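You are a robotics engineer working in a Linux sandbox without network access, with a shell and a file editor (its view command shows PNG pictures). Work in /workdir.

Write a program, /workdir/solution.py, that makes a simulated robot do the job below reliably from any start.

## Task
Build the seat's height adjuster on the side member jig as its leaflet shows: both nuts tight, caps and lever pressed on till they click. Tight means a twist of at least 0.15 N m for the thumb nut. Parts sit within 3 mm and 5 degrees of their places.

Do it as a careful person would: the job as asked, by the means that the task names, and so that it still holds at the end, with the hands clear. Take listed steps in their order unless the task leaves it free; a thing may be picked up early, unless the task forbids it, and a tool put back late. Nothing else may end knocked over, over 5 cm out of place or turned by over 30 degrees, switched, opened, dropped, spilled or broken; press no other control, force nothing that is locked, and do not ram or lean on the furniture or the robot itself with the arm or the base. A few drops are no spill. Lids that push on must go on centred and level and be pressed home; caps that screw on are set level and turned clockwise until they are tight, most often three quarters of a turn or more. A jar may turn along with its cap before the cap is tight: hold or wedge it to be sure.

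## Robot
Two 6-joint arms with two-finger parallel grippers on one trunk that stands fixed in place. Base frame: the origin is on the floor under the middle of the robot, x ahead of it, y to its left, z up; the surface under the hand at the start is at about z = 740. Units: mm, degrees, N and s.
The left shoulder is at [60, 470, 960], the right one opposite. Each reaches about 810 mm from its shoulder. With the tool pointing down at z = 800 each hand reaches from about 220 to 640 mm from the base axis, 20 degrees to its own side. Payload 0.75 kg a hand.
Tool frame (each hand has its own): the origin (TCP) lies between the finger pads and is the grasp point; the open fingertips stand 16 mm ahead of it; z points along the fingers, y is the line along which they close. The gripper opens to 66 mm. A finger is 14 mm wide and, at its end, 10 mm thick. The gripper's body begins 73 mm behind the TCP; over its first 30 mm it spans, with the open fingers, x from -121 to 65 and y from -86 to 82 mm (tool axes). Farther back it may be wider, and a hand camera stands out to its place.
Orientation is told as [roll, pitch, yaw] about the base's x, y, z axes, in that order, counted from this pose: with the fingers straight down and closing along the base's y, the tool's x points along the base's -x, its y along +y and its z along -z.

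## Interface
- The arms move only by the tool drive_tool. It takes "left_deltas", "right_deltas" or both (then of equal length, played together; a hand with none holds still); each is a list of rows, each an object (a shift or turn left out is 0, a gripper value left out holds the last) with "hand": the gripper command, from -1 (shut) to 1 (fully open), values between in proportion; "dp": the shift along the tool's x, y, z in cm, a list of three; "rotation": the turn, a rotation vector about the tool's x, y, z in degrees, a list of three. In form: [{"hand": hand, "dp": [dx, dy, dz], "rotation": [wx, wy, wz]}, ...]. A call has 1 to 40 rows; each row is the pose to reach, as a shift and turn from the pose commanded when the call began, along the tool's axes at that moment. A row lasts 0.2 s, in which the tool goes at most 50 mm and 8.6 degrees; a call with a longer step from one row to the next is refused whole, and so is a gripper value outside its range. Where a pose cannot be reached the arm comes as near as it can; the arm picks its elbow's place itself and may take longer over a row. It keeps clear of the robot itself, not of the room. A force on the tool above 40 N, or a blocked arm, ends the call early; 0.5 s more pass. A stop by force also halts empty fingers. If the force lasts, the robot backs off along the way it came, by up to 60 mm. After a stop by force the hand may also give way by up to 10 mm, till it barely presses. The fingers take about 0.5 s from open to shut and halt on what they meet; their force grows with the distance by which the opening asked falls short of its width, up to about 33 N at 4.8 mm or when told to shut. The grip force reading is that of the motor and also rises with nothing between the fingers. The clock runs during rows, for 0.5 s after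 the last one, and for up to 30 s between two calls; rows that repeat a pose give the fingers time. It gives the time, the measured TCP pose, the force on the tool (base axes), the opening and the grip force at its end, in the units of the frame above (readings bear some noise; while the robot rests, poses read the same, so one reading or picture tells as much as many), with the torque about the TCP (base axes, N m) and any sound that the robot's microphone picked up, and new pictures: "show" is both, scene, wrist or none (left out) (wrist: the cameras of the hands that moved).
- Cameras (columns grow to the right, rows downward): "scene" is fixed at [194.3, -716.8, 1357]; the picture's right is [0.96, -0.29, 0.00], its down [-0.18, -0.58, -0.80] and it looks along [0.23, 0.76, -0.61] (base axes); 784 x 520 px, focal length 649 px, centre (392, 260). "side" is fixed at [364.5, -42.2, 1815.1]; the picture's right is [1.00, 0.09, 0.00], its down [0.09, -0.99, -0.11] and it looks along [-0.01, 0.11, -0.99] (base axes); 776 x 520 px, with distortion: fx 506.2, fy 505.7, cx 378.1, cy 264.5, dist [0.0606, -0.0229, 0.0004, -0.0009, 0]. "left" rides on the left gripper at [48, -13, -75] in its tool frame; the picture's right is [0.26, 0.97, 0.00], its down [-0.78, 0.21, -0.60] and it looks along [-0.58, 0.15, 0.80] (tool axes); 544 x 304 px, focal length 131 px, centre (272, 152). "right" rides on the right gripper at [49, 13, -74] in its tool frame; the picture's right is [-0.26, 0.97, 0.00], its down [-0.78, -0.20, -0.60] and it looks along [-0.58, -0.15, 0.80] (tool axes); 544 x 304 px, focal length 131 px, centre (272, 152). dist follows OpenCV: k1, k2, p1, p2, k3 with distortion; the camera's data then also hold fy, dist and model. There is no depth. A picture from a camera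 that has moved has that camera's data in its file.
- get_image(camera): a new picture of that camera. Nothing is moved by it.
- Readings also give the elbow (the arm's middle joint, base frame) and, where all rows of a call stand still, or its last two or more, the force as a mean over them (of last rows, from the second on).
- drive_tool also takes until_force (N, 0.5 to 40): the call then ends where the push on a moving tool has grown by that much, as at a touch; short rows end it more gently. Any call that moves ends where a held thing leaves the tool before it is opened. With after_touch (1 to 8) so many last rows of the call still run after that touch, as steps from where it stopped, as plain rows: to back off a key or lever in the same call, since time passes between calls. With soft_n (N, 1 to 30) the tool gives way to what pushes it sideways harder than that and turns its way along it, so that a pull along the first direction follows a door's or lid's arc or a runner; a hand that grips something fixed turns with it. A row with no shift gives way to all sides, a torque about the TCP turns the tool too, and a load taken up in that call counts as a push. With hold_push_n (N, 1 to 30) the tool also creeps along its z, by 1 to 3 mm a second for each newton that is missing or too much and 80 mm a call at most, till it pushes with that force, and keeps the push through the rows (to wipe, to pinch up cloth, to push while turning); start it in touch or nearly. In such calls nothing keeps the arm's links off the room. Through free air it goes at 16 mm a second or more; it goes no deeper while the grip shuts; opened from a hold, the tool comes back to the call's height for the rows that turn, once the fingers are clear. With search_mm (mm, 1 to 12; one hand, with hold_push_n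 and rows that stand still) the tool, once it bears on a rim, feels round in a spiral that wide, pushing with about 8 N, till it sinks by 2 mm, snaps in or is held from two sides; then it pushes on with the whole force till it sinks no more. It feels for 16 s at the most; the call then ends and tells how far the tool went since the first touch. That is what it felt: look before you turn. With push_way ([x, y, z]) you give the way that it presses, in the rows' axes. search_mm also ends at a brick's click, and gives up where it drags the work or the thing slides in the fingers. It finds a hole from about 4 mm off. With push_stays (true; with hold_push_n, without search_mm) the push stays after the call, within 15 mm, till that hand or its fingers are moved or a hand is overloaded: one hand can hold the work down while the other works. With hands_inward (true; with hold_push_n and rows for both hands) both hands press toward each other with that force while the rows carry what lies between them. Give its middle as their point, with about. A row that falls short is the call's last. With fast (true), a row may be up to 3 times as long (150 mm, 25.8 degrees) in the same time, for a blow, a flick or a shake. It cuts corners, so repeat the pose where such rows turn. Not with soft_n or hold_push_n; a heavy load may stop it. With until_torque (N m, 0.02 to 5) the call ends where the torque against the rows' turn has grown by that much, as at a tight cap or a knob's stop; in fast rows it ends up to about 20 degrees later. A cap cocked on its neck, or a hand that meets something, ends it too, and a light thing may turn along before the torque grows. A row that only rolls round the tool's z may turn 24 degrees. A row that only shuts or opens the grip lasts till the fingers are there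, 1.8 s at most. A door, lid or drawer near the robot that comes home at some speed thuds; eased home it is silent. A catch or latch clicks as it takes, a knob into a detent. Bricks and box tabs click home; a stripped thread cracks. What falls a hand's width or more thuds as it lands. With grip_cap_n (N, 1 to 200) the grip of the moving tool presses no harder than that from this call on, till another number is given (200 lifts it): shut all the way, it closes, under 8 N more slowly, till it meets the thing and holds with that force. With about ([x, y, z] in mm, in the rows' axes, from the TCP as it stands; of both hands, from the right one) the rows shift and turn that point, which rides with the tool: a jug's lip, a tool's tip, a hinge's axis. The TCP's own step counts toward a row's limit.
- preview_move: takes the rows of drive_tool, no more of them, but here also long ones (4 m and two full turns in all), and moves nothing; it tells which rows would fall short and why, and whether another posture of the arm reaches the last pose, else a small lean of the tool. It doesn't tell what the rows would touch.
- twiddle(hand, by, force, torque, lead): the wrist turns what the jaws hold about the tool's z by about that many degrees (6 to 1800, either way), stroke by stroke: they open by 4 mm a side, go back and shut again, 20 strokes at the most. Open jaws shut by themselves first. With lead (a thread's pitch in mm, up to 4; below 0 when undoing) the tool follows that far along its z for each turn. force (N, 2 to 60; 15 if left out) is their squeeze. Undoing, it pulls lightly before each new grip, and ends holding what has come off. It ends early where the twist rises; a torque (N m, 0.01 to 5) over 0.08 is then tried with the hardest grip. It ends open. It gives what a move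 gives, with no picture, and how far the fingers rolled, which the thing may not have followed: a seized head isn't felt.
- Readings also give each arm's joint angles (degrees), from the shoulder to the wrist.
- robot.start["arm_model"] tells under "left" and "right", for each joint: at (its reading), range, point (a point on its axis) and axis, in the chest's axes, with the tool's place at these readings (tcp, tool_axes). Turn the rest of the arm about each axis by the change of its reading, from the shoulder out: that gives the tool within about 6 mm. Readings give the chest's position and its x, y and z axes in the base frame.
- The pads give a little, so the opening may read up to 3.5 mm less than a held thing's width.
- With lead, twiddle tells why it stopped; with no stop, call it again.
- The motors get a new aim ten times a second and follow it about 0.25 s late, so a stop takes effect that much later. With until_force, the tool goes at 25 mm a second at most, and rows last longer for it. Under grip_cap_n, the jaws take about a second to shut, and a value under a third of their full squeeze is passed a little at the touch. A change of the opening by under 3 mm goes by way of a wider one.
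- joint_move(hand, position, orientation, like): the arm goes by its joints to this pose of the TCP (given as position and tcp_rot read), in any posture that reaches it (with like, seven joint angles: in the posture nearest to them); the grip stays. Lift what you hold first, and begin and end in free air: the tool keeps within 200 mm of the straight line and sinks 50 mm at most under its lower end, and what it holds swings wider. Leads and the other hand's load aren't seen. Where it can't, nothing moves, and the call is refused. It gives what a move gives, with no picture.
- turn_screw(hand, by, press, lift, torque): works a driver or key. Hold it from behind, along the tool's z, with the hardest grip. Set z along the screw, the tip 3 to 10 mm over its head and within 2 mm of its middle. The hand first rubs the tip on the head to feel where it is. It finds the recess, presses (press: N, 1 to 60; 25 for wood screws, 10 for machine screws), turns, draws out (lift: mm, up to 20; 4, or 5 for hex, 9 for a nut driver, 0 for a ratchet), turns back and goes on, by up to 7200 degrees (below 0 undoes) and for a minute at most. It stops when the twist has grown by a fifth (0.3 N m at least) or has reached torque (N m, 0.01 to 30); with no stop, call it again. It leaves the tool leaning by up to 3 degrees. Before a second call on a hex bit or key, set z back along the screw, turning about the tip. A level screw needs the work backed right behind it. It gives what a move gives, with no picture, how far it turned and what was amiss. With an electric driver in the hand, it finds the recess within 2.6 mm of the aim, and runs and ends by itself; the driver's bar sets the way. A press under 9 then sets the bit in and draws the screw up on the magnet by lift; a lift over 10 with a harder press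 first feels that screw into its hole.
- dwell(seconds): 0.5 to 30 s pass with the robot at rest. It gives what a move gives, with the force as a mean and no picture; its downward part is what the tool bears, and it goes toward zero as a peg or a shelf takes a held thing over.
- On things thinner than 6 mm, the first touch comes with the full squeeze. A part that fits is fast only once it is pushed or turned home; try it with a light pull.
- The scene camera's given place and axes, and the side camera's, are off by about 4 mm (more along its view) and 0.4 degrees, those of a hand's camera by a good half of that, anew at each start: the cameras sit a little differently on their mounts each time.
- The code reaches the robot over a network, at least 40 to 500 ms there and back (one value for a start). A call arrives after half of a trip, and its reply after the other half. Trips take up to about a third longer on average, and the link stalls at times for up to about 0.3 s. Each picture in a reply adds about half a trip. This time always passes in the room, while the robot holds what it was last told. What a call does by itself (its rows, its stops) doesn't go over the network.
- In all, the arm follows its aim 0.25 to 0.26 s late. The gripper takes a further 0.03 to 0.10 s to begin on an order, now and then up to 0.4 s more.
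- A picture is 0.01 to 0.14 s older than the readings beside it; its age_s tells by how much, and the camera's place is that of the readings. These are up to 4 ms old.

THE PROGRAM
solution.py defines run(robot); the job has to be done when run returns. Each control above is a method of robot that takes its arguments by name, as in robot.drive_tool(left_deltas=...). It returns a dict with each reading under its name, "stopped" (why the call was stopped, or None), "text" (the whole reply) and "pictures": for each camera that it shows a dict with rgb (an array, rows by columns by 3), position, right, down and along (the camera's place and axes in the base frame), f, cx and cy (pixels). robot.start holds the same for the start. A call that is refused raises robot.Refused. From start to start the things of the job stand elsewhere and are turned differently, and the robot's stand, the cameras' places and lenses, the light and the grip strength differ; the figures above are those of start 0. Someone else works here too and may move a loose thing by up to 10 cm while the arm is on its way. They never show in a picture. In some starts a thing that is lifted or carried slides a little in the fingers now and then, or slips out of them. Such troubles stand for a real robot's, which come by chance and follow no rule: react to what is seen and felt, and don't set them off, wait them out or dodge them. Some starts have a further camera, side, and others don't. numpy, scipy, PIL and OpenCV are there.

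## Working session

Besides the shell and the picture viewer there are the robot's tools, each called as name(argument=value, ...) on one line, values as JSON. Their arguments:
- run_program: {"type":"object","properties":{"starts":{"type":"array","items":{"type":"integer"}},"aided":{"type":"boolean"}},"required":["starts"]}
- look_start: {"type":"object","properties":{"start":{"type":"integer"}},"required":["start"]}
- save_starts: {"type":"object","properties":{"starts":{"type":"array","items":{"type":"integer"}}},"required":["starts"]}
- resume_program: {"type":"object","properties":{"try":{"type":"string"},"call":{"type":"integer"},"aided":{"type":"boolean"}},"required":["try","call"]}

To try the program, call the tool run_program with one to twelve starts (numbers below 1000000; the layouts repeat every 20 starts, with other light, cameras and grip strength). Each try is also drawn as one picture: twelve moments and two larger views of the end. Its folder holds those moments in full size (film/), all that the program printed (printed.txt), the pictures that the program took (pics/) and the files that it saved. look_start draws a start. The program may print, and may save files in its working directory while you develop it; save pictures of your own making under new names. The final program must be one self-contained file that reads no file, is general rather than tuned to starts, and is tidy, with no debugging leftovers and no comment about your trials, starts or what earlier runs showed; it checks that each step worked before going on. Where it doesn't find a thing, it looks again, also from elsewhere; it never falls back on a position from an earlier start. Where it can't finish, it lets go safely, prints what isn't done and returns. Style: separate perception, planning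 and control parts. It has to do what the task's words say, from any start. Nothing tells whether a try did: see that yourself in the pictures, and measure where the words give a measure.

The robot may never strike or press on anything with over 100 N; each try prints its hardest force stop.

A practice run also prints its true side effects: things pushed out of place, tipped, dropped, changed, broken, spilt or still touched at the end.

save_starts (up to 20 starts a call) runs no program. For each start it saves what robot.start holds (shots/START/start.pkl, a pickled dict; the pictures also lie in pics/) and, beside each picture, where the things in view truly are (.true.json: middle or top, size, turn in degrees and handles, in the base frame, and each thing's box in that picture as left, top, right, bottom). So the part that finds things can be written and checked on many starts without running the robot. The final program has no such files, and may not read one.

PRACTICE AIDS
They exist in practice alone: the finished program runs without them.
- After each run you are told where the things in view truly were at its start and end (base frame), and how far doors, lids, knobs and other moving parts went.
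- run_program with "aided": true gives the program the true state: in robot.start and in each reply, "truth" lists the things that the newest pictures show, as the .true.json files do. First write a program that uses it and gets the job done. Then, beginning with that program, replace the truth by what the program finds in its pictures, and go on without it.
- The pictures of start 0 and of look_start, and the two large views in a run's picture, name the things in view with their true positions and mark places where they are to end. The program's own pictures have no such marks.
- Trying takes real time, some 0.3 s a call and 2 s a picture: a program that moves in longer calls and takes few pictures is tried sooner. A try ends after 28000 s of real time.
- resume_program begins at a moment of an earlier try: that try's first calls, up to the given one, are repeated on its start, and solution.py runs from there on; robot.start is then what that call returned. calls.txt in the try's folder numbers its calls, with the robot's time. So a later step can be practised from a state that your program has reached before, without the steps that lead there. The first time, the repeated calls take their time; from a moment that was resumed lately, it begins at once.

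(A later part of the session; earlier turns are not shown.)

```bash
cd /workdir; cat src/s4_plan.py src/s5_control.py
```

```text
# ======================================================================================
# Planning
# ======================================================================================

LONGEST_SPAN = 601.5
TRAVEL_Z = 832.0


def hand_pose(x, y, z, yaw=0.0, tilt=0.0):
    """The tool pointing down, turned by yaw, with its fingers tilted away from its camera."""
    return pose((x, y, z), turn((0, 0, yaw)) @ turn((0, -tilt, 0)) @ TOOL_DOWN)


def within_reach(kinematics, tool, span=LONGEST_SPAN):
    """The pose, drawn toward the shoulder at its height as far as needed."""
    wrist = kinematics.wrist(tool)
    excess = np.hypot(*wrist[:2]) - np.sqrt(span ** 2 - wrist[2] ** 2)
    return pose(np.r_[-max(0, excess) * unit(wrist[:2]), 0]) @ tool


def sweep(kinematics, start, goal, pace):
    """Joints from one posture to another; the wrist goes straight and a load stays level."""
    first, last = kinematics.tool(start), kinematics.tool(goal)
    change = last[:3, :3] @ first[:3, :3].T
    rough = (goal - start) @ (1, 0, 0, 0, 0, -1)
    spin = rough + wrapped(np.arctan2(change[1, 0] - change[0, 1], change[0, 0] + change[1, 1]) - rough)
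    rest = twist_between(level_pose(0, 0, 0, spin) @ first, last)[3:]
    turning = max(abs(goal - start)[3:].max(), abs(spin) + np.linalg.norm(rest))
    effort = max(np.linalg.norm(last[:3, 3] - first[:3, 3]) / pace, turning / (6 * DEG))
    count = int(1.5 + 1.2 * effort)
    path = []
    for time in np.arange(1, count) / count:
        share = time - 0.5 * np.sin(2 * np.pi * time) / (2 * np.pi)
        axes = turn((0, 0, share * spin)) @ first[:3, :3] @ turn(share * rest)
        wrist = (1 - share) * kinematics.wrist(first) + share * kinematics.wrist(last)
        path.append(kinematics.joints(
            pose(kinematics.shoulder + wrist + kinematics.hand * axes[:, 2], axes)))
    return path + [goal]


def strain(calibration, side, tools):
    """How awkward poses are for an arm; infinite where it can't take them."""
    joints = np.moveaxis(calibration.readings(side, tools), -1, 0) / DEG
    _, shoulder, elbow, forearm, pitch, roll = joints
    possible = ((shoulder < 79.5) & (elbow > 19) & (elbow < 145) & (abs(forearm) < 70)
                & (pitch > 28) & (pitch < 118) & (abs(roll) < 155))
    span = calibration.kinematics[side].longest_span * np.cos(elbow * DEG / 2)
    cost = ((np.maximum(span - 535, 0) / 28) ** 2 + (np.maximum(span - 585, 0) / 5) ** 2
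            + (forearm / 60) ** 2 + (roll / 200) ** 2)
    return np.where(possible, cost, np.inf)


def hand_points(gap):
    """Points on the fingers at an opening, and on the gripper's body, in the tool's frame."""
    sections = ((FINGERTIP_Z, -2, 8, 3), (13, -5, 9, 7), (6, -7, 11, 10), (-5, -10, 13, 13),
                (-20, -15, 16, 18), (-38, -22, 28, 42))
    fingers = [(x, sign * (gap / 2 + y), z) for z, back, front, thickness in sections
               for x in np.linspace(back, front, 3) for y in (0, thickness / 2, thickness)
               for sign in (1, -1)]
    body = [(x, y, -71) for x in (-27, 25) for y in np.linspace(-86, 86, 7)]
    body += [(x, y, -73) for x in (-121, -95, -60, 45, 65) for y in (-32, 0, 32)]
    return np.array(fingers), np.array(body)


class Terrain:
    """How high things stand above the table, for keeping the hand clear of them.

    What was never seen as table is taken to rise away from the robot as the leaflet does.
    """
    PAD_TOP, SLOPE, SLIVER = 4.5, 2.0, 10.0
    STAND_EDGE, STAND_TOP = 188.0, 100.0
    HEADROOM, LOWEST_WAY = 13.0, 24.0

    def __init__(self, scene, without=None):
        self.scene = scene
        self.table, pad = scene.ground(scene.loose)
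        self.heights = np.where(pad & ~self.table, self.PAD_TOP, 0).astype(np.float32)
        for shape, at in scene.things(without):
            own = shape.height_at(scene.local(at))
            self.heights = np.maximum(self.heights, (own + at[2, 3] - TABLE_Z) * (own > 0))
        known = self.table | (self.heights > 0)
        known = cv2.morphologyEx(known.astype(np.uint8), cv2.MORPH_CLOSE, np.ones((5, 5))) > 0
        columns = np.arange(known.shape[1])
        last_known = np.maximum.accumulate(np.where(known, columns, -1), axis=1)
        depth = (columns - last_known) * (last_known >= 0) * scene.CELL
        self.heights = np.maximum(self.heights, self.SLOPE * depth * (depth > self.SLIVER))
        self.heights[scene.places[..., 0] < self.STAND_EDGE] = self.STAND_TOP
        self.grown = {margin: self.dilated(self.heights, margin) for margin in (2, 6, 16)}

    def dilated(self, heights, margin):
        size = 2 * round(margin / self.scene.CELL) + 1
        return cv2.dilate(heights.astype(np.float32),
                          cv2.getStructuringElement(cv2.MORPH_ELLIPSE, (size, size)))

    def at(self, grid, points):
        cells = np.round((points[..., :2] - self.scene.places[0, 0]) / self.scene.CELL).astype(int)
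        return grid[cells[..., 1].clip(0, grid.shape[0] - 1), cells[..., 0].clip(0, grid.shape[1] - 1)]

    def crowding(self, tools, gap):
        """A cost for coming near things with the hand; infinite where it would touch them."""
        cost = 0.0
        for points, margins in zip(hand_points(gap), ((2, 6), (6, 16))):
            places = points @ np.swapaxes(tools[..., :3, :3], -1, -2) + tools[..., None, :3, 3]
            for margin, price in zip(margins, (np.inf, 1.5)):
                room = places[..., 2] - TABLE_Z - self.at(self.grown[margin], places)
                cost = cost + np.where(room.min(-1) < 0, price, 0)
        return cost

    def route(self, tools, points):
        """Lifts a way until these points of the tool clear everything; gives its corners."""
        places = points @ np.swapaxes(tools[:, :3, :3], 1, 2) + tools[:, None, :3, 3]
        floor = np.clip(self.at(self.grown[16], places) + self.HEADROOM, self.LOWEST_WAY, None)
        lifts = (TABLE_Z + floor - places[..., 2]).max(1).clip(0, 110)
        gone = np.r_[0, np.linalg.norm(np.diff(places[..., :2], axis=0), axis=2).mean(1).cumsum()]
        heights = (tools[:, 2, 3] + lifts - 0.7 * abs(gone[:, None] - gone)).max(1)
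        corners = [0]
        for last in range(2, len(tools)):
            ends, stretch = [corners[-1], last], slice(corners[-1], last)
            excess = np.interp(gone[stretch], gone[ends], heights[ends]) - heights[stretch]
            if excess.min() < -2 or excess.max() > 10:
                corners.append(last - 1)
        return [raised(tools[k], heights[k] - tools[k, 2, 3]) for k in corners + [-1]]

    def resting_places(self, kind):
        """Poses between the arms at which a part can be put down: on the table or on the jig."""
        shape = kind.shape
        grid = np.mgrid[-140:140:4, -140:140:4].reshape(2, -1).T
        footprint = np.c_[grid, 0 * grid[:, 0]][shape.height_at(grid) > 0]
        spots = np.mgrid[250:560:15, -270:271:15].reshape(2, -1).T
        ledges = [(x, y, 0) for x in (-65, 0, 15, 30, 45, 60) for y in range(-105, 125, 15)]
        ledges = carry(self.scene.calibration.jig, ledges)[:, :2]
        edge = self.dilated(~self.table & (self.heights == 0), 30) > 0
        places = []
        for yaw in np.arange(0, kind.period or 0.1, 15 * DEG):
            at = level_pose(0, 0, 0, yaw) @ level_pose(*-shape.middle, 0)
            under = carry(at, footprint)[:, :2] + spots[:, None]
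            free = (self.at(self.grown[16], under) == 0).all(1) & ~self.at(edge, under).any(1)
            places += [level_pose(*spot, TABLE_Z) @ at for spot in spots[free]]
            under = carry(at, footprint)[:, :2] + ledges[:, None]
            borne = (abs(self.at(self.heights, under) - MEMBER_TOP) < 0.5).mean(1)
            free = self.at(self.grown[6], under).max(1) < MEMBER_TOP + 0.5
            places += [level_pose(*spot, TABLE_Z + MEMBER_TOP) @ at
                       for spot in ledges[free & (borne > (0.8 if kind.period else 0.99))]]
        return np.array(places).reshape(-1, 4, 4)


@dataclass
class Leg:
    """One pick and place. The hand's pose is given in the part's frame at either end."""
    cost: float
    side: str = ""
    width: float = 0.0
    picking: np.ndarray = None
    placing: np.ndarray = None
    spin: np.ndarray = None     # how the part is turned on its target
    rest: np.ndarray = None     # where it is put down for another grasp, if it must be
    origin: np.ndarray = None   # where it lay


class Planner:
    """Chooses how to take one part to its seat, by way of a resting place if need be."""
    TILTS = np.array([0, 3, 6, 9, 12, 15, 18, 24, 30, 35, 40, 44, -8, -16, -24]) * DEG
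    AWKWARD_TILT, AWKWARD_ROLLING = 16 * DEG, 9 * DEG
    PICK_PLAY, PLACE_PLAY, REGRASP = 15.0, 8.0, 5.0

    def __init__(self, scene, part, grips=None):
        self.calibration, self.part, self.terrain = scene.calibration, part, Terrain(scene, part)
        kind = part.kind
        grasps = [(self.hand(x, y, height, yaw * DEG, tilt), width,
                   (tilt / self.AWKWARD_TILT) ** 2 + 0.1 * height
                   + 0.04 * np.hypot(*np.subtract((x, y), kind.balance)),
                   (tilt / self.AWKWARD_ROLLING) ** 2 * (kind is NUT))
                  for x, y, height, yaw, width in grips or kind.grips for tilt in self.TILTS]
        self.hands, self.widths, self.prices, self.rolling_prices = map(np.array, zip(*grasps))
        self.seat_prices = np.minimum(self.rolling_prices, self.REGRASP)
        self.spins = np.array([level_pose(0, 0, 0, yaw) for yaw in
                               np.arange(0, 2 * np.pi - 0.01, kind.period or 15 * DEG)])
        self.ways, self.way_prices = self.spins, np.zeros(len(self.spins))
        if kind.period:
            rolls = np.array([0, 4, -4, 8, -8, 12, -12] if part.pose[2, 3] > TABLE_Z + 5 else [0])
            self.ways = np.array([pose(axes=turn((roll * DEG, 0, 0))) for roll in rolls])
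            self.way_prices = abs(rolls) * 0.5

    @staticmethod
    def hand(x, y, height, yaw, tilt):
        """The hand that pinches at x, y with the lower corner of its fingertips at that height."""
        pinch = 1.0 + 3.0 * max(tilt, 0) / (30 * DEG)
        dip = max((7.8 - pinch) * np.sin(tilt), (-1.8 - pinch) * np.sin(tilt))
        return hand_pose(x, y, height + dip, yaw, tilt) @ pose((-pinch, 0, -FINGERTIP_Z))

    def costs(self, side, at, ways, rise, play=None):
        """The cost of each grasp, taken each way round, at poses of the part.

        With the fingers' play given, nearness to other things is counted too.
        """
        tools = at[..., None, None, :, :] @ ways[:, None] @ self.hands
        cost = np.maximum(strain(self.calibration, side, tools),
                          strain(self.calibration, side, raised(tools, rise))) + self.prices / 2
        if play is not None:
            for width in set(self.widths):
                chosen = np.isfinite(cost) & (self.widths == width)
                cost[chosen] += self.terrain.crowding(tools[chosen], min(width + play, 66))
        return cost

    def leg(self, start, ways, way_prices, goal, rise, end_prices=0.0):
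        legs = []
        for side in SIDES:
            picks = self.costs(side, start, ways, 15, self.PICK_PLAY) + way_prices[:, None]
            places = self.costs(side, goal, self.spins, rise, self.PLACE_PLAY)
            totals = picks.min(0) + places.min(0) + end_prices
            best = totals.argmin()
            hand = self.hands[best]
            legs.append(Leg(totals[best], side, self.widths[best],
                            ways[picks[:, best].argmin()] @ hand, hand,
                            self.spins[places[:, best].argmin()]))
        return min(legs, key=lambda leg: leg.cost)

    def in_place(self):
        """The best grasp for a part that is to stay where it is."""
        return self.leg(self.part.pose, self.spins, np.zeros(len(self.spins)), self.part.pose, 15,
                        self.rolling_prices)

    def first_leg(self, goal, rise):
        """The next leg toward a goal that is entered from `rise` above it."""
        best = self.leg(self.part.pose, self.ways, self.way_prices, goal, rise, self.seat_prices)
        if best.cost > self.REGRASP + 1:
            best = min(best, self.by_resting_place(goal, rise, best.cost), key=lambda leg: leg.cost)
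        return best

    def nearest_rest(self, leg, tool):
        """Turns a leg that is under way toward an easy resting place, or back to its origin."""
        rests = self.terrain.resting_places(self.part.kind)
        tools = rests[:, None] @ self.spins @ leg.placing
        costs = (strain(self.calibration, leg.side, raised(tools, 15))
                 + np.linalg.norm(tools[..., :3, 3] - tool[:3, 3], axis=-1) / 100
                 + np.linalg.norm(tools[..., :3, :3] - tool[:3, :3], axis=(-2, -1)))
        for index in np.argsort(costs, axis=None)[:2000]:
            rest, spin = np.unravel_index(index, costs.shape)
            if np.isfinite(costs[rest, spin]) and not self.terrain.crowding(
                    tools[rest, spin], leg.width + self.PLACE_PLAY):
                leg.rest, leg.spin = rests[rest], self.spins[spin]
                return
        leg.rest, leg.spin = leg.origin, leg.picking @ inverse(leg.placing)

    def by_resting_place(self, goal, rise, limit):
        rests = self.terrain.resting_places(self.part.kind)
        there, onward = np.full((2, len(rests)), np.inf)
        for side in SIDES:
            picks = self.costs(side, self.part.pose, self.ways, 15, self.PICK_PLAY)
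            picks = (picks + self.way_prices[:, None]).min(0)
            places = self.costs(side, goal, self.spins, rise, self.PLACE_PLAY).min(0) + self.seat_prices
            for first in range(0, len(rests), 500):
                batch = slice(first, first + 500)
                between = self.costs(side, rests[batch], self.spins, 15).min(1)
                there[batch] = np.minimum(there[batch], (picks + between).min(1))
                onward[batch] = np.minimum(onward[batch], (places + between).min(1))
        best, bounds = Leg(np.inf), there + onward + self.REGRASP
        for index in np.argsort(bounds)[:150]:
            if bounds[index] >= min(limit, best.cost):
                break
            leg = self.leg(self.part.pose, self.ways, self.way_prices, rests[index], 15)
            after = self.leg(rests[index], self.spins, np.zeros(len(self.spins)), goal, rise,
                             self.seat_prices)
            leg.cost, leg.rest = leg.cost + after.cost + self.REGRASP, rests[index]
            best = min(best, leg, key=lambda leg: leg.cost)
        return best


# ======================================================================================
# Control
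# ======================================================================================

class Rig:
    """The robot, its latest readings and what is known of its errors."""

    def __init__(self, robot):
        self.robot, self.reply, self.clicked = robot, robot.start, False
        kinematics = {side: Kinematics(robot.start, side) for side in SIDES}
        self.calibration = Calibration(robot.start, kinematics)
        self.arms = {side: Arm(self, side, kinematics[side]) for side in SIDES}
        self.active = self.arms[SIDES[0]]

    def call(self, control, **arguments):
        try:
            self.reply = getattr(self.robot, control)(**arguments)
        except self.robot.Refused as refusal:
            raise Trouble(f"{control} was refused: {refusal}") from refusal
        self.listen(self.reply)
        return self.reply

    def picture(self, side):
        reply = self.robot.get_image(camera=side)
        self.listen(reply)
        return reply["pictures"][side]

    def listen(self, reply):
        sounds = str(reply.get("heard", ""))
        self.clicked = "snap" in sounds or "click" in sounds or self.clicked and "pop" not in sounds

    def use(self, side):
        """Gives one arm the room over the table."""
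        for arm in self.arms.values():
            if arm.side != side and not arm.parked:
                arm.park()
        self.active = self.arms[side]
        self.active.parked = False
        return self.active


class Arm:
    """Moves one soft arm.

    Friction lets a joint rest anywhere in a band round its aim, so an aim lies ahead of its
    goal by half that band. `command` is the pose last commanded, or None where the robot has
    changed it.
    """
    ROW_SHIFT, ROW_TURN, ROW_ROLL, MOST_ROWS = 45.0, 8 * DEG, 22 * DEG, 40
    GENTLE, FIRM = 9, 200

    def __init__(self, rig, side, kinematics):
        self.rig, self.side, self.kinematics = rig, side, kinematics
        self.calibration = rig.calibration
        self.sign = 1 if side == "left" else -1
        self.command, self.opening, self.parked = None, 66, False
        self.lens = carry(inverse(read_pose(rig.reply, side)), rig.reply["pictures"][side]["position"])

    # ---- readings

    @property
    def joints(self):
        return self.kinematics.joints(read_pose(self.rig.reply, self.side))

    @property
    def tool(self):
        return self.calibration.tool(self.side, self.joints)

    @property
    def gap(self):
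        return self.rig.reply[self.side + "_finger_gap"]

    @property
    def holding(self):
        return self.gap > 3 and self.opening == 0

    @property
    def force(self):
        return np.array(self.rig.reply[self.side + "_wrist_force"])

    @property
    def twist(self):
        """The torque against a clockwise roll of the tool, in N m."""
        return -self.tool[:3, 2] @ self.rig.reply[self.side + "_ft_torque"]

    def look(self):
        """A view taken with the arm at rest."""
        for _ in range(4):
            picture = self.rig.picture(self.side)
            lens = carry(read_pose(self.rig.reply, self.side), self.lens)
            note('   drift', np.linalg.norm(picture["position"] - lens))
            if np.linalg.norm(picture["position"] - lens) < 1:
                break
            self.rig.call("dwell", seconds=0.6)
        view = View(picture, self.side, self.joints, self.gap)
        mount = self.calibration.mount(self.side)
        view.cover_fingers(mount)
        view.camera = self.tool @ mount
        return view

    # ---- friction

    def aim(self, joints, lean):
        """The aim under which the arm rests at these joints, leaning from -1 to 1 in each band."""
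        load = self.kinematics.leverage(joints)[0]
        droop = np.array([0, 0.2 - 1.65 * load, -0.35, 0, 0, 0])
        band = np.array([0.16, 0.45 + 0.75 * load, 0.4, 0.12, 0.16, 0.19])
        return joints + (droop + lean * band) * DEG

    @property
    def lean(self):
        if self.command is None:
            return np.zeros(6)
        middle = self.aim(self.joints, 0)
        return (self.kinematics.joints(self.command) - middle) / (self.aim(self.joints, 1) - middle)

    # ---- commands

    def row(self, twist=np.zeros(6), gap=None):
        row = {"dp": (twist[:3] / 10).tolist(), "rotation": (twist[3:] / DEG).tolist()}
        if gap is not None:
            row["hand"], self.opening = float(np.clip(gap / 33 - 1, -1, 1)), gap
        return row

    def drive(self, rows, **options):
        reply = self.rig.call("drive_tool", **{self.side + "_deltas": rows}, **options)
        if reply["stopped"] or "hold_push_n" in options or "out of reach" in reply["text"]:
            self.command = None
        return reply

    def send(self, aims, gap=None, **options):
        """Plays a list of joint aims; tells why it was stopped, if it was."""
        known = self.command is not None
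        before = self.command if known else self.kinematics.tool(self.aim(self.joints, 0))
        poses, last = [], before
        for aim in aims:
            step = twist_between(last, self.kinematics.tool(aim))
            count = int(1 + max(np.linalg.norm(step[:3]) / self.ROW_SHIFT,
                                np.linalg.norm(step[3:]) / self.ROW_TURN))
            poses += [twisted(last, step * (k + 1) / count) for k in range(count)]
            last = poses[-1]
        for first in range(0, len(poses), self.MOST_ROWS):
            batch = poses[first:first + self.MOST_ROWS]
            rows = [self.row(twist_between(before, at), gap) for at in batch]
            stopped = self.drive(rows, **options)["stopped"]
            if stopped:
                return stopped
            before = batch[-1]
        self.command = last if known and self.command is not None else None
        return None

    def only_let_go(self, stopped):
        """Whether a stop says no more than that open fingers have parted from a thing."""
        return bool(stopped) and self.opening > 0 and "left the tool" in stopped

    def check(self, stopped):
        if stopped:
            raise Trouble(f"the {self.side} arm was stopped: {stopped}")

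    def set_command(self, aim):
        """Commands a near aim outright, which is more exact than rows and makes it known again."""
        tool = self.kinematics.tool(aim)
        angles = Rotation.from_matrix(tool[:3, :3] @ TOOL_DOWN).as_euler("xyz", degrees=True)
        try:
            reply = self.rig.call("joint_move", hand=self.side, position=tool[:3, 3].tolist(),
                                  orientation=angles.tolist(),
                                  like=list(self.rig.reply[self.side + "_joint angles"]))
        except Trouble:
            return self.send([aim])
        self.command = None if reply["stopped"] else tool
        return reply["stopped"]

    def aims_along(self, path):
        aims, lean, last = [], self.lean.clip(-1, 1), self.joints
        for joints in path:
            lean = np.clip(lean + (joints - last) / (0.1 * DEG), -1, 1)
            aims.append(self.aim(joints, lean))
            last = joints
        return aims + aims[-1:]

    def posture(self, tool):
        """The readings for a true pose, or for one nearer by, so that the elbow stays bent."""
        joints = self.calibration.readings(self.side, within_reach(self.kinematics, tool, 605))
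        return self.kinematics.joints(within_reach(self.kinematics, self.kinematics.tool(joints)))

    def move(self, *tools, gap=None, pace=36.0):
        """Goes through these true poses in free air, easing in and out of each."""
        for _ in range(2):
            path = [self.joints]
            for tool in tools:
                path += sweep(self.kinematics, path[-1], self.posture(tool), pace)
            aims = self.aims_along(path[1:])
            stopped = self.send(aims, gap)
            if not self.only_let_go(stopped):
                break
        self.check(stopped)
        if self.command is None:
            self.set_command(aims[-1])

    def way_to(self, tool):
        """The true poses that a move to this one passes, close together."""
        path = [self.joints] + sweep(self.kinematics, self.joints, self.posture(tool), 10)
        return np.array([self.calibration.tool(self.side, joints) for joints in path])

    @staticmethod
    def aloft(tool):
        """The pose at the height at which an empty hand travels."""
        tips = carry(tool, (3, 0, FINGERTIP_Z))[2]
        return raised(tool, max(0, TRAVEL_Z - tips))

    def park(self):
        self.move(self.aloft(self.tool), hand_pose(350, 480 * self.sign, 950))
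        self.parked = True

    def approach(self, tool, points, across, along, rise=7.0):
        """Comes down to a pose, again if need be, until these points of the tool are close enough."""
        offset = np.zeros(3)
        for attempt in range(10):
            goal = pose(offset) @ tool
            for step in (raised(goal, rise), goal):
                self.check(self.set_command(self.aims_along([self.posture(step)])[0]))
            misses = carry(tool, points) - carry(self.tool, points)
            miss, slack = misses.mean(0), 1 + 0.02 * attempt * (attempt + 3)
            note('   approach', attempt, miss, np.linalg.norm(misses[:, :2], axis=1).max())
            if (np.linalg.norm(misses[:, :2], axis=1).max() < across * slack
                    and abs(miss[2]) < along * slack):
                return
            offset = np.clip(offset + miss / min(attempt + 2.5, 4), -6, 6)
        raise Trouble(f"the {self.side} hand did not get to its place")

    def lower(self, depth):
        """Goes on straight down; a joint that is under way keeps the lead of its aim."""
        start, lean = self.joints, self.lean
        step = self.calibration.readings(self.side, raised(self.tool, -depth)) - start
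        way = np.sign(step) * (abs(step) > 0.1 * DEG)
        lean = np.where(way == 0, lean, way * np.clip(way * lean, 0.7, 1.5))
        if depth < 12:
            self.set_command(self.aim(start + step, lean))
        else:
            shares = np.linspace(0, 1, 2 + int(depth / 4))[1:]
            self.send([self.aim(start + share * step, lean) for share in (*shares, 1)])

    def push(self, force, rows=3, **options):
        """Presses straight down for a while."""
        way = (self.tool[2, :3] * -1).tolist()
        return self.drive([self.row()] * rows, hold_push_n=force, push_way=way, **options)

    def open(self, gap):
        self.drive([self.row(gap=gap)])

    def grip(self, force=FIRM):
        self.drive([self.row(gap=0)], grip_cap_n=force)

    def hold(self, tool):
        """Aims at a near pose, whatever its roll, for the arm to creep to while its wrist rolls.

        Half the friction is gone then.
        """
        joints = self.joints
        goal = np.r_[self.calibration.readings(self.side, tool)[:5], joints[5]]
        aim = self.aim(goal, 0.5 * np.clip((goal - joints) / (0.15 * DEG), -1, 1))
        if self.command is None:
            self.set_command(aim)
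        else:
            self.check(self.send([aim]))

    def roll_to(self, angle):
        """Turns the last joint alone."""
        for _ in range(2):
            way = np.eye(6)[5] * (angle - self.joints[5])
            shares = np.linspace(0, 1, 2 + int(abs(way[5]) / self.ROW_ROLL))[1:]
            if self.command is not None:
                self.command = twisted(self.command, way)
            stopped = self.drive([self.row(way * share) for share in shares])["stopped"]
            if not self.only_let_go(stopped):
                break
        self.check(stopped)
```

```bash
cd /workdir; cat src/s6_survey.py src/s7_hand.py
```

```text
class Surveyor:
    """Takes the hand cameras round to calibrate the arms and to find the parts."""
    JIG_VIEWS = ((10, 60, 900, -20, 0), (-30, -20, 870, -75, 0), (-10, 40, 860, -50, 20),
                 (20, 60, 850, 50, 0))
    TABLE_VIEWS = ((330, 90, 930, 0), (330, 300, 930, 0), (530, 300, 940, 0), (520, 110, 930, 12))

    def __init__(self, rig, scene):
        self.rig, self.scene, self.calibration = rig, scene, rig.calibration

    def sight_jig(self, view, first=False):
        """Adds what a view shows of the jig to the calibration."""
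        expected, covariance = self.calibration.expect(view.side, view.joints)
        if first:
            fit = first_jig_fit(view, expected, covariance)
        else:
            into = inverse(view.camera)
            others = [(shape, into @ at) for shape, at in self.scene.things()[1:]]
            fit = view.fit(JIG, expected, covariance, (8, 6, 4, 3, 2, 1.5), others)
        good = fit.agreement > 0.7 and fit.seen > 100
        if good:
            self.calibration.add(view.side, view.joints, fit)
            view.camera = (self.calibration.tool(view.side, view.joints)
                           @ self.calibration.mount(view.side))
        return good

    def sight_fingers(self, view):
        expected, covariance = self.calibration.expect(view.side)
        fingers = Fingers(view.gap)
        fits = [view.fit(fingers, expected, covariance, (6, 4, 3, 2, 1.5),
                         first=twisted(expected, np.array([x, y, 0, 0, 0, 0.0])))
                for x in (0, -3, 3) for y in (0, -3, 3)]
        fit = max(fits, key=lambda each: each.agreement)
        if fit.agreement > 0.8:
            self.calibration.add(view.side, None, fit)
        return fit.agreement > 0.8

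    def calibrate(self, arm):
        """Finds the jig with one arm and looks at it from several sides."""
        for x, y, z in ((420, 70, 950), (380, -30, 970), (400, 170, 970), (440, 20, 1000)):
            arm.move(hand_pose(x, y * arm.sign, z, 15 * DEG * arm.sign), gap=66)
            view = arm.look()
            if self.sight_jig(view, first=True):
                break
        else:
            raise Trouble("the jig was not found")
        views = [view]
        for x, y, z, yaw, tilt in self.JIG_VIEWS:
            jig_x, jig_y, _ = self.calibration.jig[:3, 3]
            arm.move(hand_pose(jig_x + x, jig_y + y * arm.sign, z, yaw * DEG * arm.sign, tilt * DEG))
            views.append(arm.look())
            self.sight_jig(views[-1])
        if not sum(self.sight_fingers(view) for view in views[:3]):
            raise Trouble(f"the {arm.side} fingers were not recognised")
        return views

    def scan(self, arm, shift=(0, 0), yaw=0.0):
        """Looks over the arm's half of the table."""
        views, jig_y = [], self.calibration.jig[1, 3]
        for x, y, z, tilt in self.TABLE_VIEWS:
            arm.move(hand_pose(x + shift[0], jig_y + (y + shift[1]) * arm.sign, z,
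                               yaw * arm.sign, tilt * DEG), gap=66)
            views.append(arm.look())
            if abs(y) < 200:
                self.sight_jig(views[-1])
        return views

    def search(self, kind, near):
        """Looks for one more part of a kind: round a place first, then all over the table."""
        known = len(self.scene.loose_of(kind))

        def found(views):
            for view in views:
                self.scene.update(view)
            return len(self.scene.loose_of(kind)) > known

        sides = sorted(SIDES, key=lambda side: np.linalg.norm(
            self.rig.arms[side].kinematics.shoulder - near))
        for x, y, yaw in ((-60, 0, 0), (-40, 70, -35), (-40, -70, 35), (40, 0, 0)):
            arm = self.rig.use(sides[0])
            tool = hand_pose(max(290, near[0] + x), near[1] + y, 900, yaw * DEG)
            arm.move(arm.aloft(arm.tool), tool, gap=66)
            if found([arm.look()]):
                return
        for shift, yaw in (((0, 0), 0), ((-40, 90), 40 * DEG), ((30, -60), -30 * DEG)):
            for side in sides:
                if found(self.scan(self.rig.use(side), shift, yaw)):
                    return
        raise Hopeless(f"a {kind.name} is missing")

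    def survey(self):
        views = []
        for side in SIDES:
            arm = self.rig.use(side)
            views += self.calibrate(arm) + self.scan(arm)
        for view in views:
            view.camera = (self.calibration.tool(view.side, view.joints)
                           @ self.calibration.mount(view.side))
            self.scene.update(view)


@dataclass
class Load:
    """A part in a hand; `held` is its pose in the tool's frame."""
    arm: Arm
    part: Part
    leg: Leg
    held: np.ndarray

    @property
    def pose(self):
        return self.arm.tool @ self.held

    def height_over(self, goal):
        return self.pose[2, 3] - goal[2, 3]

    def tool_for(self, goal, height=0.0):
        return raised(goal, height) @ inverse(self.held)


class Handler:
    """Picks parts up and sets them down, watching them with the hand's camera."""
    SLIDES = [pose(PINCH + (x, 0, z), turn((0, angle * DEG, 0))) @ pose(-PINCH)
              for x in (0, -4, 4) for z in (0, -4, 4, 8) for angle in (0, -7, 7, -14, 14, -22, 22)]

    def __init__(self, rig, scene):
        self.rig, self.scene, self.load = rig, scene, None

    def find(self, arm, part):
        """Takes a look from above; gives the part as it is known then."""
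        view = arm.look()
        self.scene.update(view)
        found = min(self.scene.loose_of(part.kind), default=None,
                    key=lambda each: np.linalg.norm(each.middle - part.middle))
        if found is None or np.linalg.norm(found.middle - part.middle) > 8:
            raise Trouble(f"the {part.kind.name} is not where it was")
        if abs(wrapped(yaw_of(found.pose) - yaw_of(part.pose))) > 90 * DEG:
            found.pose = found.pose @ level_pose(0, 0, 0, part.kind.period)
        found.loosen((2, 2, 0.3), (0.1, 0.1, 2))
        self.confirm(found, view)
        return found

    def confirm(self, part, view):
        if not self.scene.track(part, view):
            self.scene.loose.remove(part)
            raise Trouble(f"the {part.kind.name} is not where it was")

    def pick(self, part, leg):
        """Grips a part."""
        arm, hand = self.rig.use(leg.side), leg.picking
        opening = min(66, leg.width + Planner.PICK_PLAY)
        tool = part.pose @ hand
        overhead = pose(-30 * unit(tool[:3, 0] * (1, 1, 0))) @ tool
        arm.move(arm.aloft(arm.tool), arm.aloft(overhead), gap=66)
        part = self.find(arm, part)
        if np.isinf(Terrain(self.scene, part).crowding(raised(part.pose @ hand, 3), opening - 3)):
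            raise Trouble(f"something has come in the way of the {part.kind.name}")
        above = part.kind.shape.top - carry(hand, PINCH)[2] + 8
        arm.move(raised(part.pose @ hand, above + 12), raised(part.pose @ hand, above), gap=opening)
        self.confirm(part, arm.look())
        arm.approach(part.pose @ hand, [PINCH], 1.5, 1.0)
        arm.grip(arm.FIRM if part.kind.period else arm.GENTLE)
        if abs(arm.gap + 1.2 - leg.width) > 3.5:
            raise Trouble(f"the fingers missed the {part.kind.name}")
        closing = arm.tool[:3, 1]
        miss = (carry(arm.tool, PINCH) - carry(part.pose @ hand, PINCH)) @ closing
        part.pose = pose(miss * closing * (1, 1, 0)) @ part.pose
        leg.origin = part.pose
        part.turn_by(hand @ inverse(leg.placing))
        part.loosen((0.6, 0.6, 0.2), 1.5)
        self.confirm(part, arm.look())
        self.scene.vacate(part)
        self.load = Load(arm, part, leg, inverse(arm.tool) @ part.pose)
        return self.load

    def watch(self, load):
        """Sees how a part lies in the hand, where it may have slid; gives the view."""
        view, part, before = load.arm.look(), load.part, load.part.agreement
        part.pose = load.pose
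        part.loosen(0.3, 1.5)
        if not self.scene.track(part, view) or part.agreement < before - 0.15:
            guesses = [load.arm.tool @ slide @ load.held for slide in self.SLIDES]
            best = self.scene.best_fit(part.kind, guesses, view, 1.5, 3)
            note('SLID?', before, part.agreement, best.agreement, twist_between(load.pose, best.pose) / (1, 1, 1, DEG, DEG, DEG))
            if best.agreement > max(part.agreement + 0.12, 0.5):
                part.pose, part.doubt, part.agreement = best.pose, best.doubt, best.agreement
            elif part.agreement < 0.35:
                raise Trouble(f"the {part.kind.name} is not seen in the hand")
        load.held = inverse(load.arm.tool) @ part.pose
        return view

    def carry_over(self, load, hover):
        """Takes the load to a pose of the tool, no higher than is needed."""
        arm, kind = load.arm, load.part.kind
        underside = carry(load.held, kind.shape.points * (1, 1, 0) - (0, 0, kind.sag))
        points = np.vstack([underside, *hand_points(arm.gap)])
        corners = Terrain(self.scene).route(arm.way_to(raised(hover, 8)), points)
        note('route', *[np.round(carry(each, PINCH) - (0, 0, TABLE_Z)) for each in corners])
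        arm.move(corners[0], *corners, hover, pace=26)

    def let_go(self, load):
        load.arm.open(min(66, load.leg.width + Planner.PLACE_PLAY))
        self.load = None

    @staticmethod
    def withdraw(arm, part):
        arm.move(raised(arm.tool, part.kind.shape.top + 12), pace=15)

    def put_down(self, load):
        arm, part, goal = load.arm, load.part, load.leg.rest @ load.leg.spin
        self.carry_over(load, load.tool_for(goal, 12))
        with suppress(Trouble):
            self.watch(load)
        arm.move(load.tool_for(goal, 3), pace=8)
        arm.lower(load.height_over(goal) + 1)
        place = load.pose
        self.let_go(load)
        part.pose = level_pose(*place[:2, 3], goal[2, 3], yaw_of(place) * (part.kind.period > 0))
        part.doubt, part.weight = np.zeros((6, 6)), 1.0
        part.loosen((2, 2, 0.6), (0.1, 0.1, 3))
        self.scene.loose.append(part)
        self.withdraw(arm, part)

    def free_hand(self, seat):
        """Empties and lifts the hand after trouble: a part stays on its seat, or is put down."""
        arm, load, self.load = self.rig.active, self.load, None
        if load and arm.holding and not seat.takes(load.pose, self.rig.calibration.jig):
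            Planner(self.scene, load.part).nearest_rest(load.leg, arm.tool)
            self.put_down(load)
            return
        if arm.opening < arm.gap + 5:
            arm.open(min(66, arm.gap + 9))
        arm.move(raised(arm.tool, 25), arm.aloft(raised(arm.tool, 25)), pace=15)


class Fitter:
    """Mounts a part on one seat, and checks that it sits right and holds."""
    LEAD, STROKE, TIGHT, STEEPEST = 1.25, 150 * DEG, 0.21, 17 * DEG
    FEELERS = ((0, 0), (0, 0), (1.1, 0), (-1.1, 0), (0, 1.1), (0, -1.1), (0, 0), (2, 0), (-2, 0))

    def __init__(self, handler, seat):
        self.handler, self.rig, self.scene, self.seat = handler, handler.rig, handler.scene, seat
        self.rig.clicked, self.tight, self.turn_left = False, False, None
        self.stroke = self.STROKE
        self.place = self.rig.calibration.jig @ seat.pose

    @property
    def fast(self):
        return self.rig.clicked if self.seat.pressed else self.tight or self.seat.kind is not NUT

    def holds(self, at):
        return self.seat.takes(at, self.rig.calibration.jig)

    # ---- with the part in the hand

    def line_up(self, load, height, tolerance, aside=(0, 0)):
        """Brings the load's holes just over their pins, or a little aside; gives its goal as seen."""
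        self.place = self.scene.jig_as_seen(self.handler.watch(load), load.part) @ self.seat.pose
        spin, period = yaw_of(inverse(self.place) @ load.pose), self.seat.kind.period
        goal = self.place @ level_pose(0, 0, 0, period * round(spin / period) if period else spin)
        note('miss', twist_between(goal, load.pose) / (1, 1, 1, DEG, DEG, DEG), 'held', load.held[:3, 3])
        tool = load.tool_for(goal, height + 2.5)
        load.arm.approach(pose(tool[:3, :2] @ aside * (1, 1, 0)) @ tool,
                          carry(load.held, self.seat.kind.holes), tolerance, 1.8)
        note('entry', (load.pose - goal)[:3, 3])
        return goal

    def sink(self, load, goal, height, enough):
        """Lowers the load toward a height over its goal; tells whether it got low enough."""
        for _ in range(2):
            if load.height_over(goal) > enough and not self.rig.clicked:
                load.arm.lower(load.height_over(goal) - height)
        return self.rig.clicked or load.height_over(goal) <= enough

    def thread(self, load):
        """Lowers a part over its pins until it rests; feels round for them if it lands on top."""
        arm, seat, jams = load.arm, self.seat, 0
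        entered = max(seat.entry - 2.5, (seat.entry + seat.rest) / 2)
        if not self.holds(load.pose):
            self.handler.carry_over(load, load.tool_for(self.place @ load.leg.spin, seat.clear + 9))
            if seat.clear > seat.entry:
                self.line_up(load, seat.clear, 1.5)
        if not seat.kind.period:
            arm.grip()
        for aside in self.FEELERS:
            goal = self.line_up(load, seat.entry, 0.65, aside)
            on = self.sink(load, goal, max(seat.entry - 6, seat.rest - 1.5), entered)
            note('in', (load.pose - goal)[:3, 3], arm.force)
            if on and self.holds(load.pose):
                self.sink(load, goal, seat.rest - 1.5, seat.rest + 1.2)
                note('down', (load.pose - goal)[:3, 3], arm.force, self.rig.clicked)
                jams += 1
                if self.rig.clicked or self.holds(load.pose) and (
                        jams > 1 or load.height_over(goal) < seat.rest + seat.leeway):
                    return
            arm.move(raised(arm.tool, seat.entry + 6 - load.height_over(goal)), pace=7)
        arm.move(raised(arm.tool, seat.clear - seat.entry + 5), pace=7)
        raise Trouble(f"the {seat.name} would not go on")

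    def press(self, arm, *forces):
        """Presses down harder and harder, until there is a click."""
        for force in forces:
            if not self.rig.clicked:
                arm.push(force)
                note('push', force, carry(arm.tool, PINCH) - self.place[:3, 3], arm.force, self.rig.clicked)

    def screw(self, load):
        """Runs a nut down its stud, stroke by stroke, until the fingers slip on it.

        A tilted hand pries at the nut except near the roll with which it came, so the last
        strokes are short ones about that roll, and all are shorter after an interruption.
        """
        arm, tool, firm = load.arm, load.arm.tool, 0
        level, slant = arm.joints[5], np.linalg.norm(tool[:2, 2])
        tool = pose(self.place[:3, 3] - carry(tool, (0, 0, FINGERTIP_Z - 5)) + (0, 0, 5)) @ tool
        note('span', np.linalg.norm(arm.kinematics.wrist(tool)), 'level', level / DEG, 'slant', slant / DEG, 'left', self.turn_left / DEG)
        stroke, self.stroke = self.stroke, max(40 * DEG, 0.6 * self.stroke)
        if self.turn_left > 2 * stroke and level < self.STROKE:
            arm.roll_to(min(level + stroke, self.STROKE))
            self.turn_left -= arm.joints[5] - level
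        for _ in range(40):
            half = np.clip(self.turn_left / 2, 30 * DEG, stroke)
            middle = np.clip(level, half - self.STROKE, self.STROKE - half)
            arm.hold(raised(tool, max(2 + (25 if half > 35 * DEG else 19) * slant, 4,
                                      4 + self.LEAD * self.turn_left / (2 * np.pi))))
            self.handler.let_go(load)
            arm.roll_to(middle - half)
            note('  return', half / DEG, carry(arm.tool, PINCH) - self.place[:3, 3], arm.force)
            arm.grip()
            twists, near_end = [], self.turn_left < 90 * DEG
            self.turn_left -= 2 * half
            for share in (-0.25, 0.15, 0.55, 0.9) if near_end else (1,):
                arm.roll_to(middle + share * half)
                twists.append(arm.twist)
                if abs(arm.gap + 1.5 - load.leg.width) > 4:
                    raise Trouble("the fingers slid off the nut")
            note('  twists', np.array(twists), arm.force)
            firm += near_end and np.mean(twists) > 0.6 * self.TIGHT
            if firm > 3 or firm > 1 and max(twists) > self.TIGHT:
                self.tight = True
                return
        raise Trouble("the nut did not get tight")

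    def start_nut(self, load):
        """Screws a nut on; a steeply tilted hand only starts it, and leaves it for a new grasp."""
        arm, per_mm = load.arm, 2 * np.pi / self.LEAD
        if self.holds(load.pose):
            if self.turn_left is None:
                self.turn_left = per_mm * max(0, load.height_over(self.place) - 1.5)
            arm.grip()
            arm.push(8)
            return self.screw(load)
        self.thread(load)
        self.turn_left = per_mm * (self.seat.rest - 0.3)
        if np.linalg.norm(arm.tool[:2, 2]) < self.STEEPEST:
            return self.screw(load)
        arm.roll_to(arm.joints[5] + 40 * DEG)
        self.turn_left -= 40 * DEG
        return None

    def fit(self, load):
        """Mounts a part that is in the hand, and draws the hand away."""
        if self.seat.kind is NUT:
            self.start_nut(load)
        else:
            self.thread(load)
        if self.seat.pressed:
            self.press(load.arm, 10, 15)
        self.handler.let_go(load)
        self.handler.withdraw(load.arm, load.part)

    # ---- with the hand empty

    def look_at_seat(self, ahead):
        """Looks down at the seat from the arm's own side, with it so far ahead of the camera."""
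        arm, (x, y, z) = self.rig.active, self.place[:3, 3]
        way = unit((self.place[:3, 3] - arm.kinematics.shoulder) * (1, 1, 0))
        tool = hand_pose(x, y, z + 45, np.arctan2(way[1], way[0]))
        arm.move(arm.aloft(arm.tool), arm.aloft(pose((48 - ahead) * way) @ tool), gap=66)
        return arm.look()

    def part_in(self, view, thorough):
        """The part as this view shows it on the seat, or None; and whether it sits right."""
        seat, kind = self.seat, self.seat.kind
        place = self.scene.jig_as_seen(view) @ seat.pose if thorough else self.place
        guesses = [place]
        if thorough:
            guesses += [raised(place, height) for height in np.arange(3, seat.clear + 1, 3)]
        if thorough and seat.kind.stored:
            guesses += [raised(place, abs(lift) / 2) @ pose(axes=turn((0, lift / 100, 0)))
                        for lift in (-14, -7, 7, 14)]
        part = self.scene.best_fit(kind, guesses, view, (1, 1, 2), 2, favour=0.06)
        misses = carry(part.pose, kind.holes) - carry(place, kind.holes)
        turned = np.linalg.norm(twist_between(place, part.pose)[3:])
        note('SEATED', seat.name, thorough, part.agreement, *misses, turned / DEG, self.rig.reply['t'])
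        if part.agreement < (0.6 if thorough else 0.45) or not self.holds(part.pose):
            return None, False
        return part, np.linalg.norm(misses, axis=1).max() < 3.2 and turned < 5 * DEG

    def inspect(self, trusted):
        """Gives the part on the seat, or None, and whether it sits right.

        The view from where the hand is will do if the fitting went well, though not for a
        link, either end of which may have caught on its collar.
        """
        if trusted and not self.seat.kind.stored:
            part, right = self.part_in(self.rig.active.look(), thorough=False)
            if right:
                return part, True
        findings = [self.part_in(self.look_at_seat(ahead), thorough=True) for ahead in (70, 20)]
        findings = [(part, right) for part, right in findings if part]
        return min(findings, key=lambda finding: finding[1], default=(None, False))

    def press_home(self, part):
        """Presses on a part with the fingertips, right over its pin."""
        leg = Planner(self.scene, part, part.kind.pushes).in_place()
        if np.isinf(leg.cost):
            return
        arm, tool = self.rig.use(leg.side), part.pose @ leg.picking
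        arm.move(arm.aloft(arm.tool), arm.aloft(raised(tool, 16)), raised(tool, 12), gap=leg.width)
        arm.approach(raised(tool, 5), [PINCH], 1.2, 1.5)
        arm.lower(5)
        self.press(arm, 12, 18, 24, 27)
        self.handler.withdraw(arm, part)

    def settle(self, trusted):
        """Tells whether the seat is filled for good; a part that is only on it counts as loose."""
        part, right = self.inspect(trusted)
        if part and self.seat.pressed and not self.fast:
            self.press_home(part)
            part, right = self.inspect(trusted=False)
        if right and self.fast:
            part.pose = self.rig.calibration.jig @ self.seat.pose
            self.scene.mounted.append(part)
            return True
        if part:
            self.scene.loose.append(part)
        return False
```

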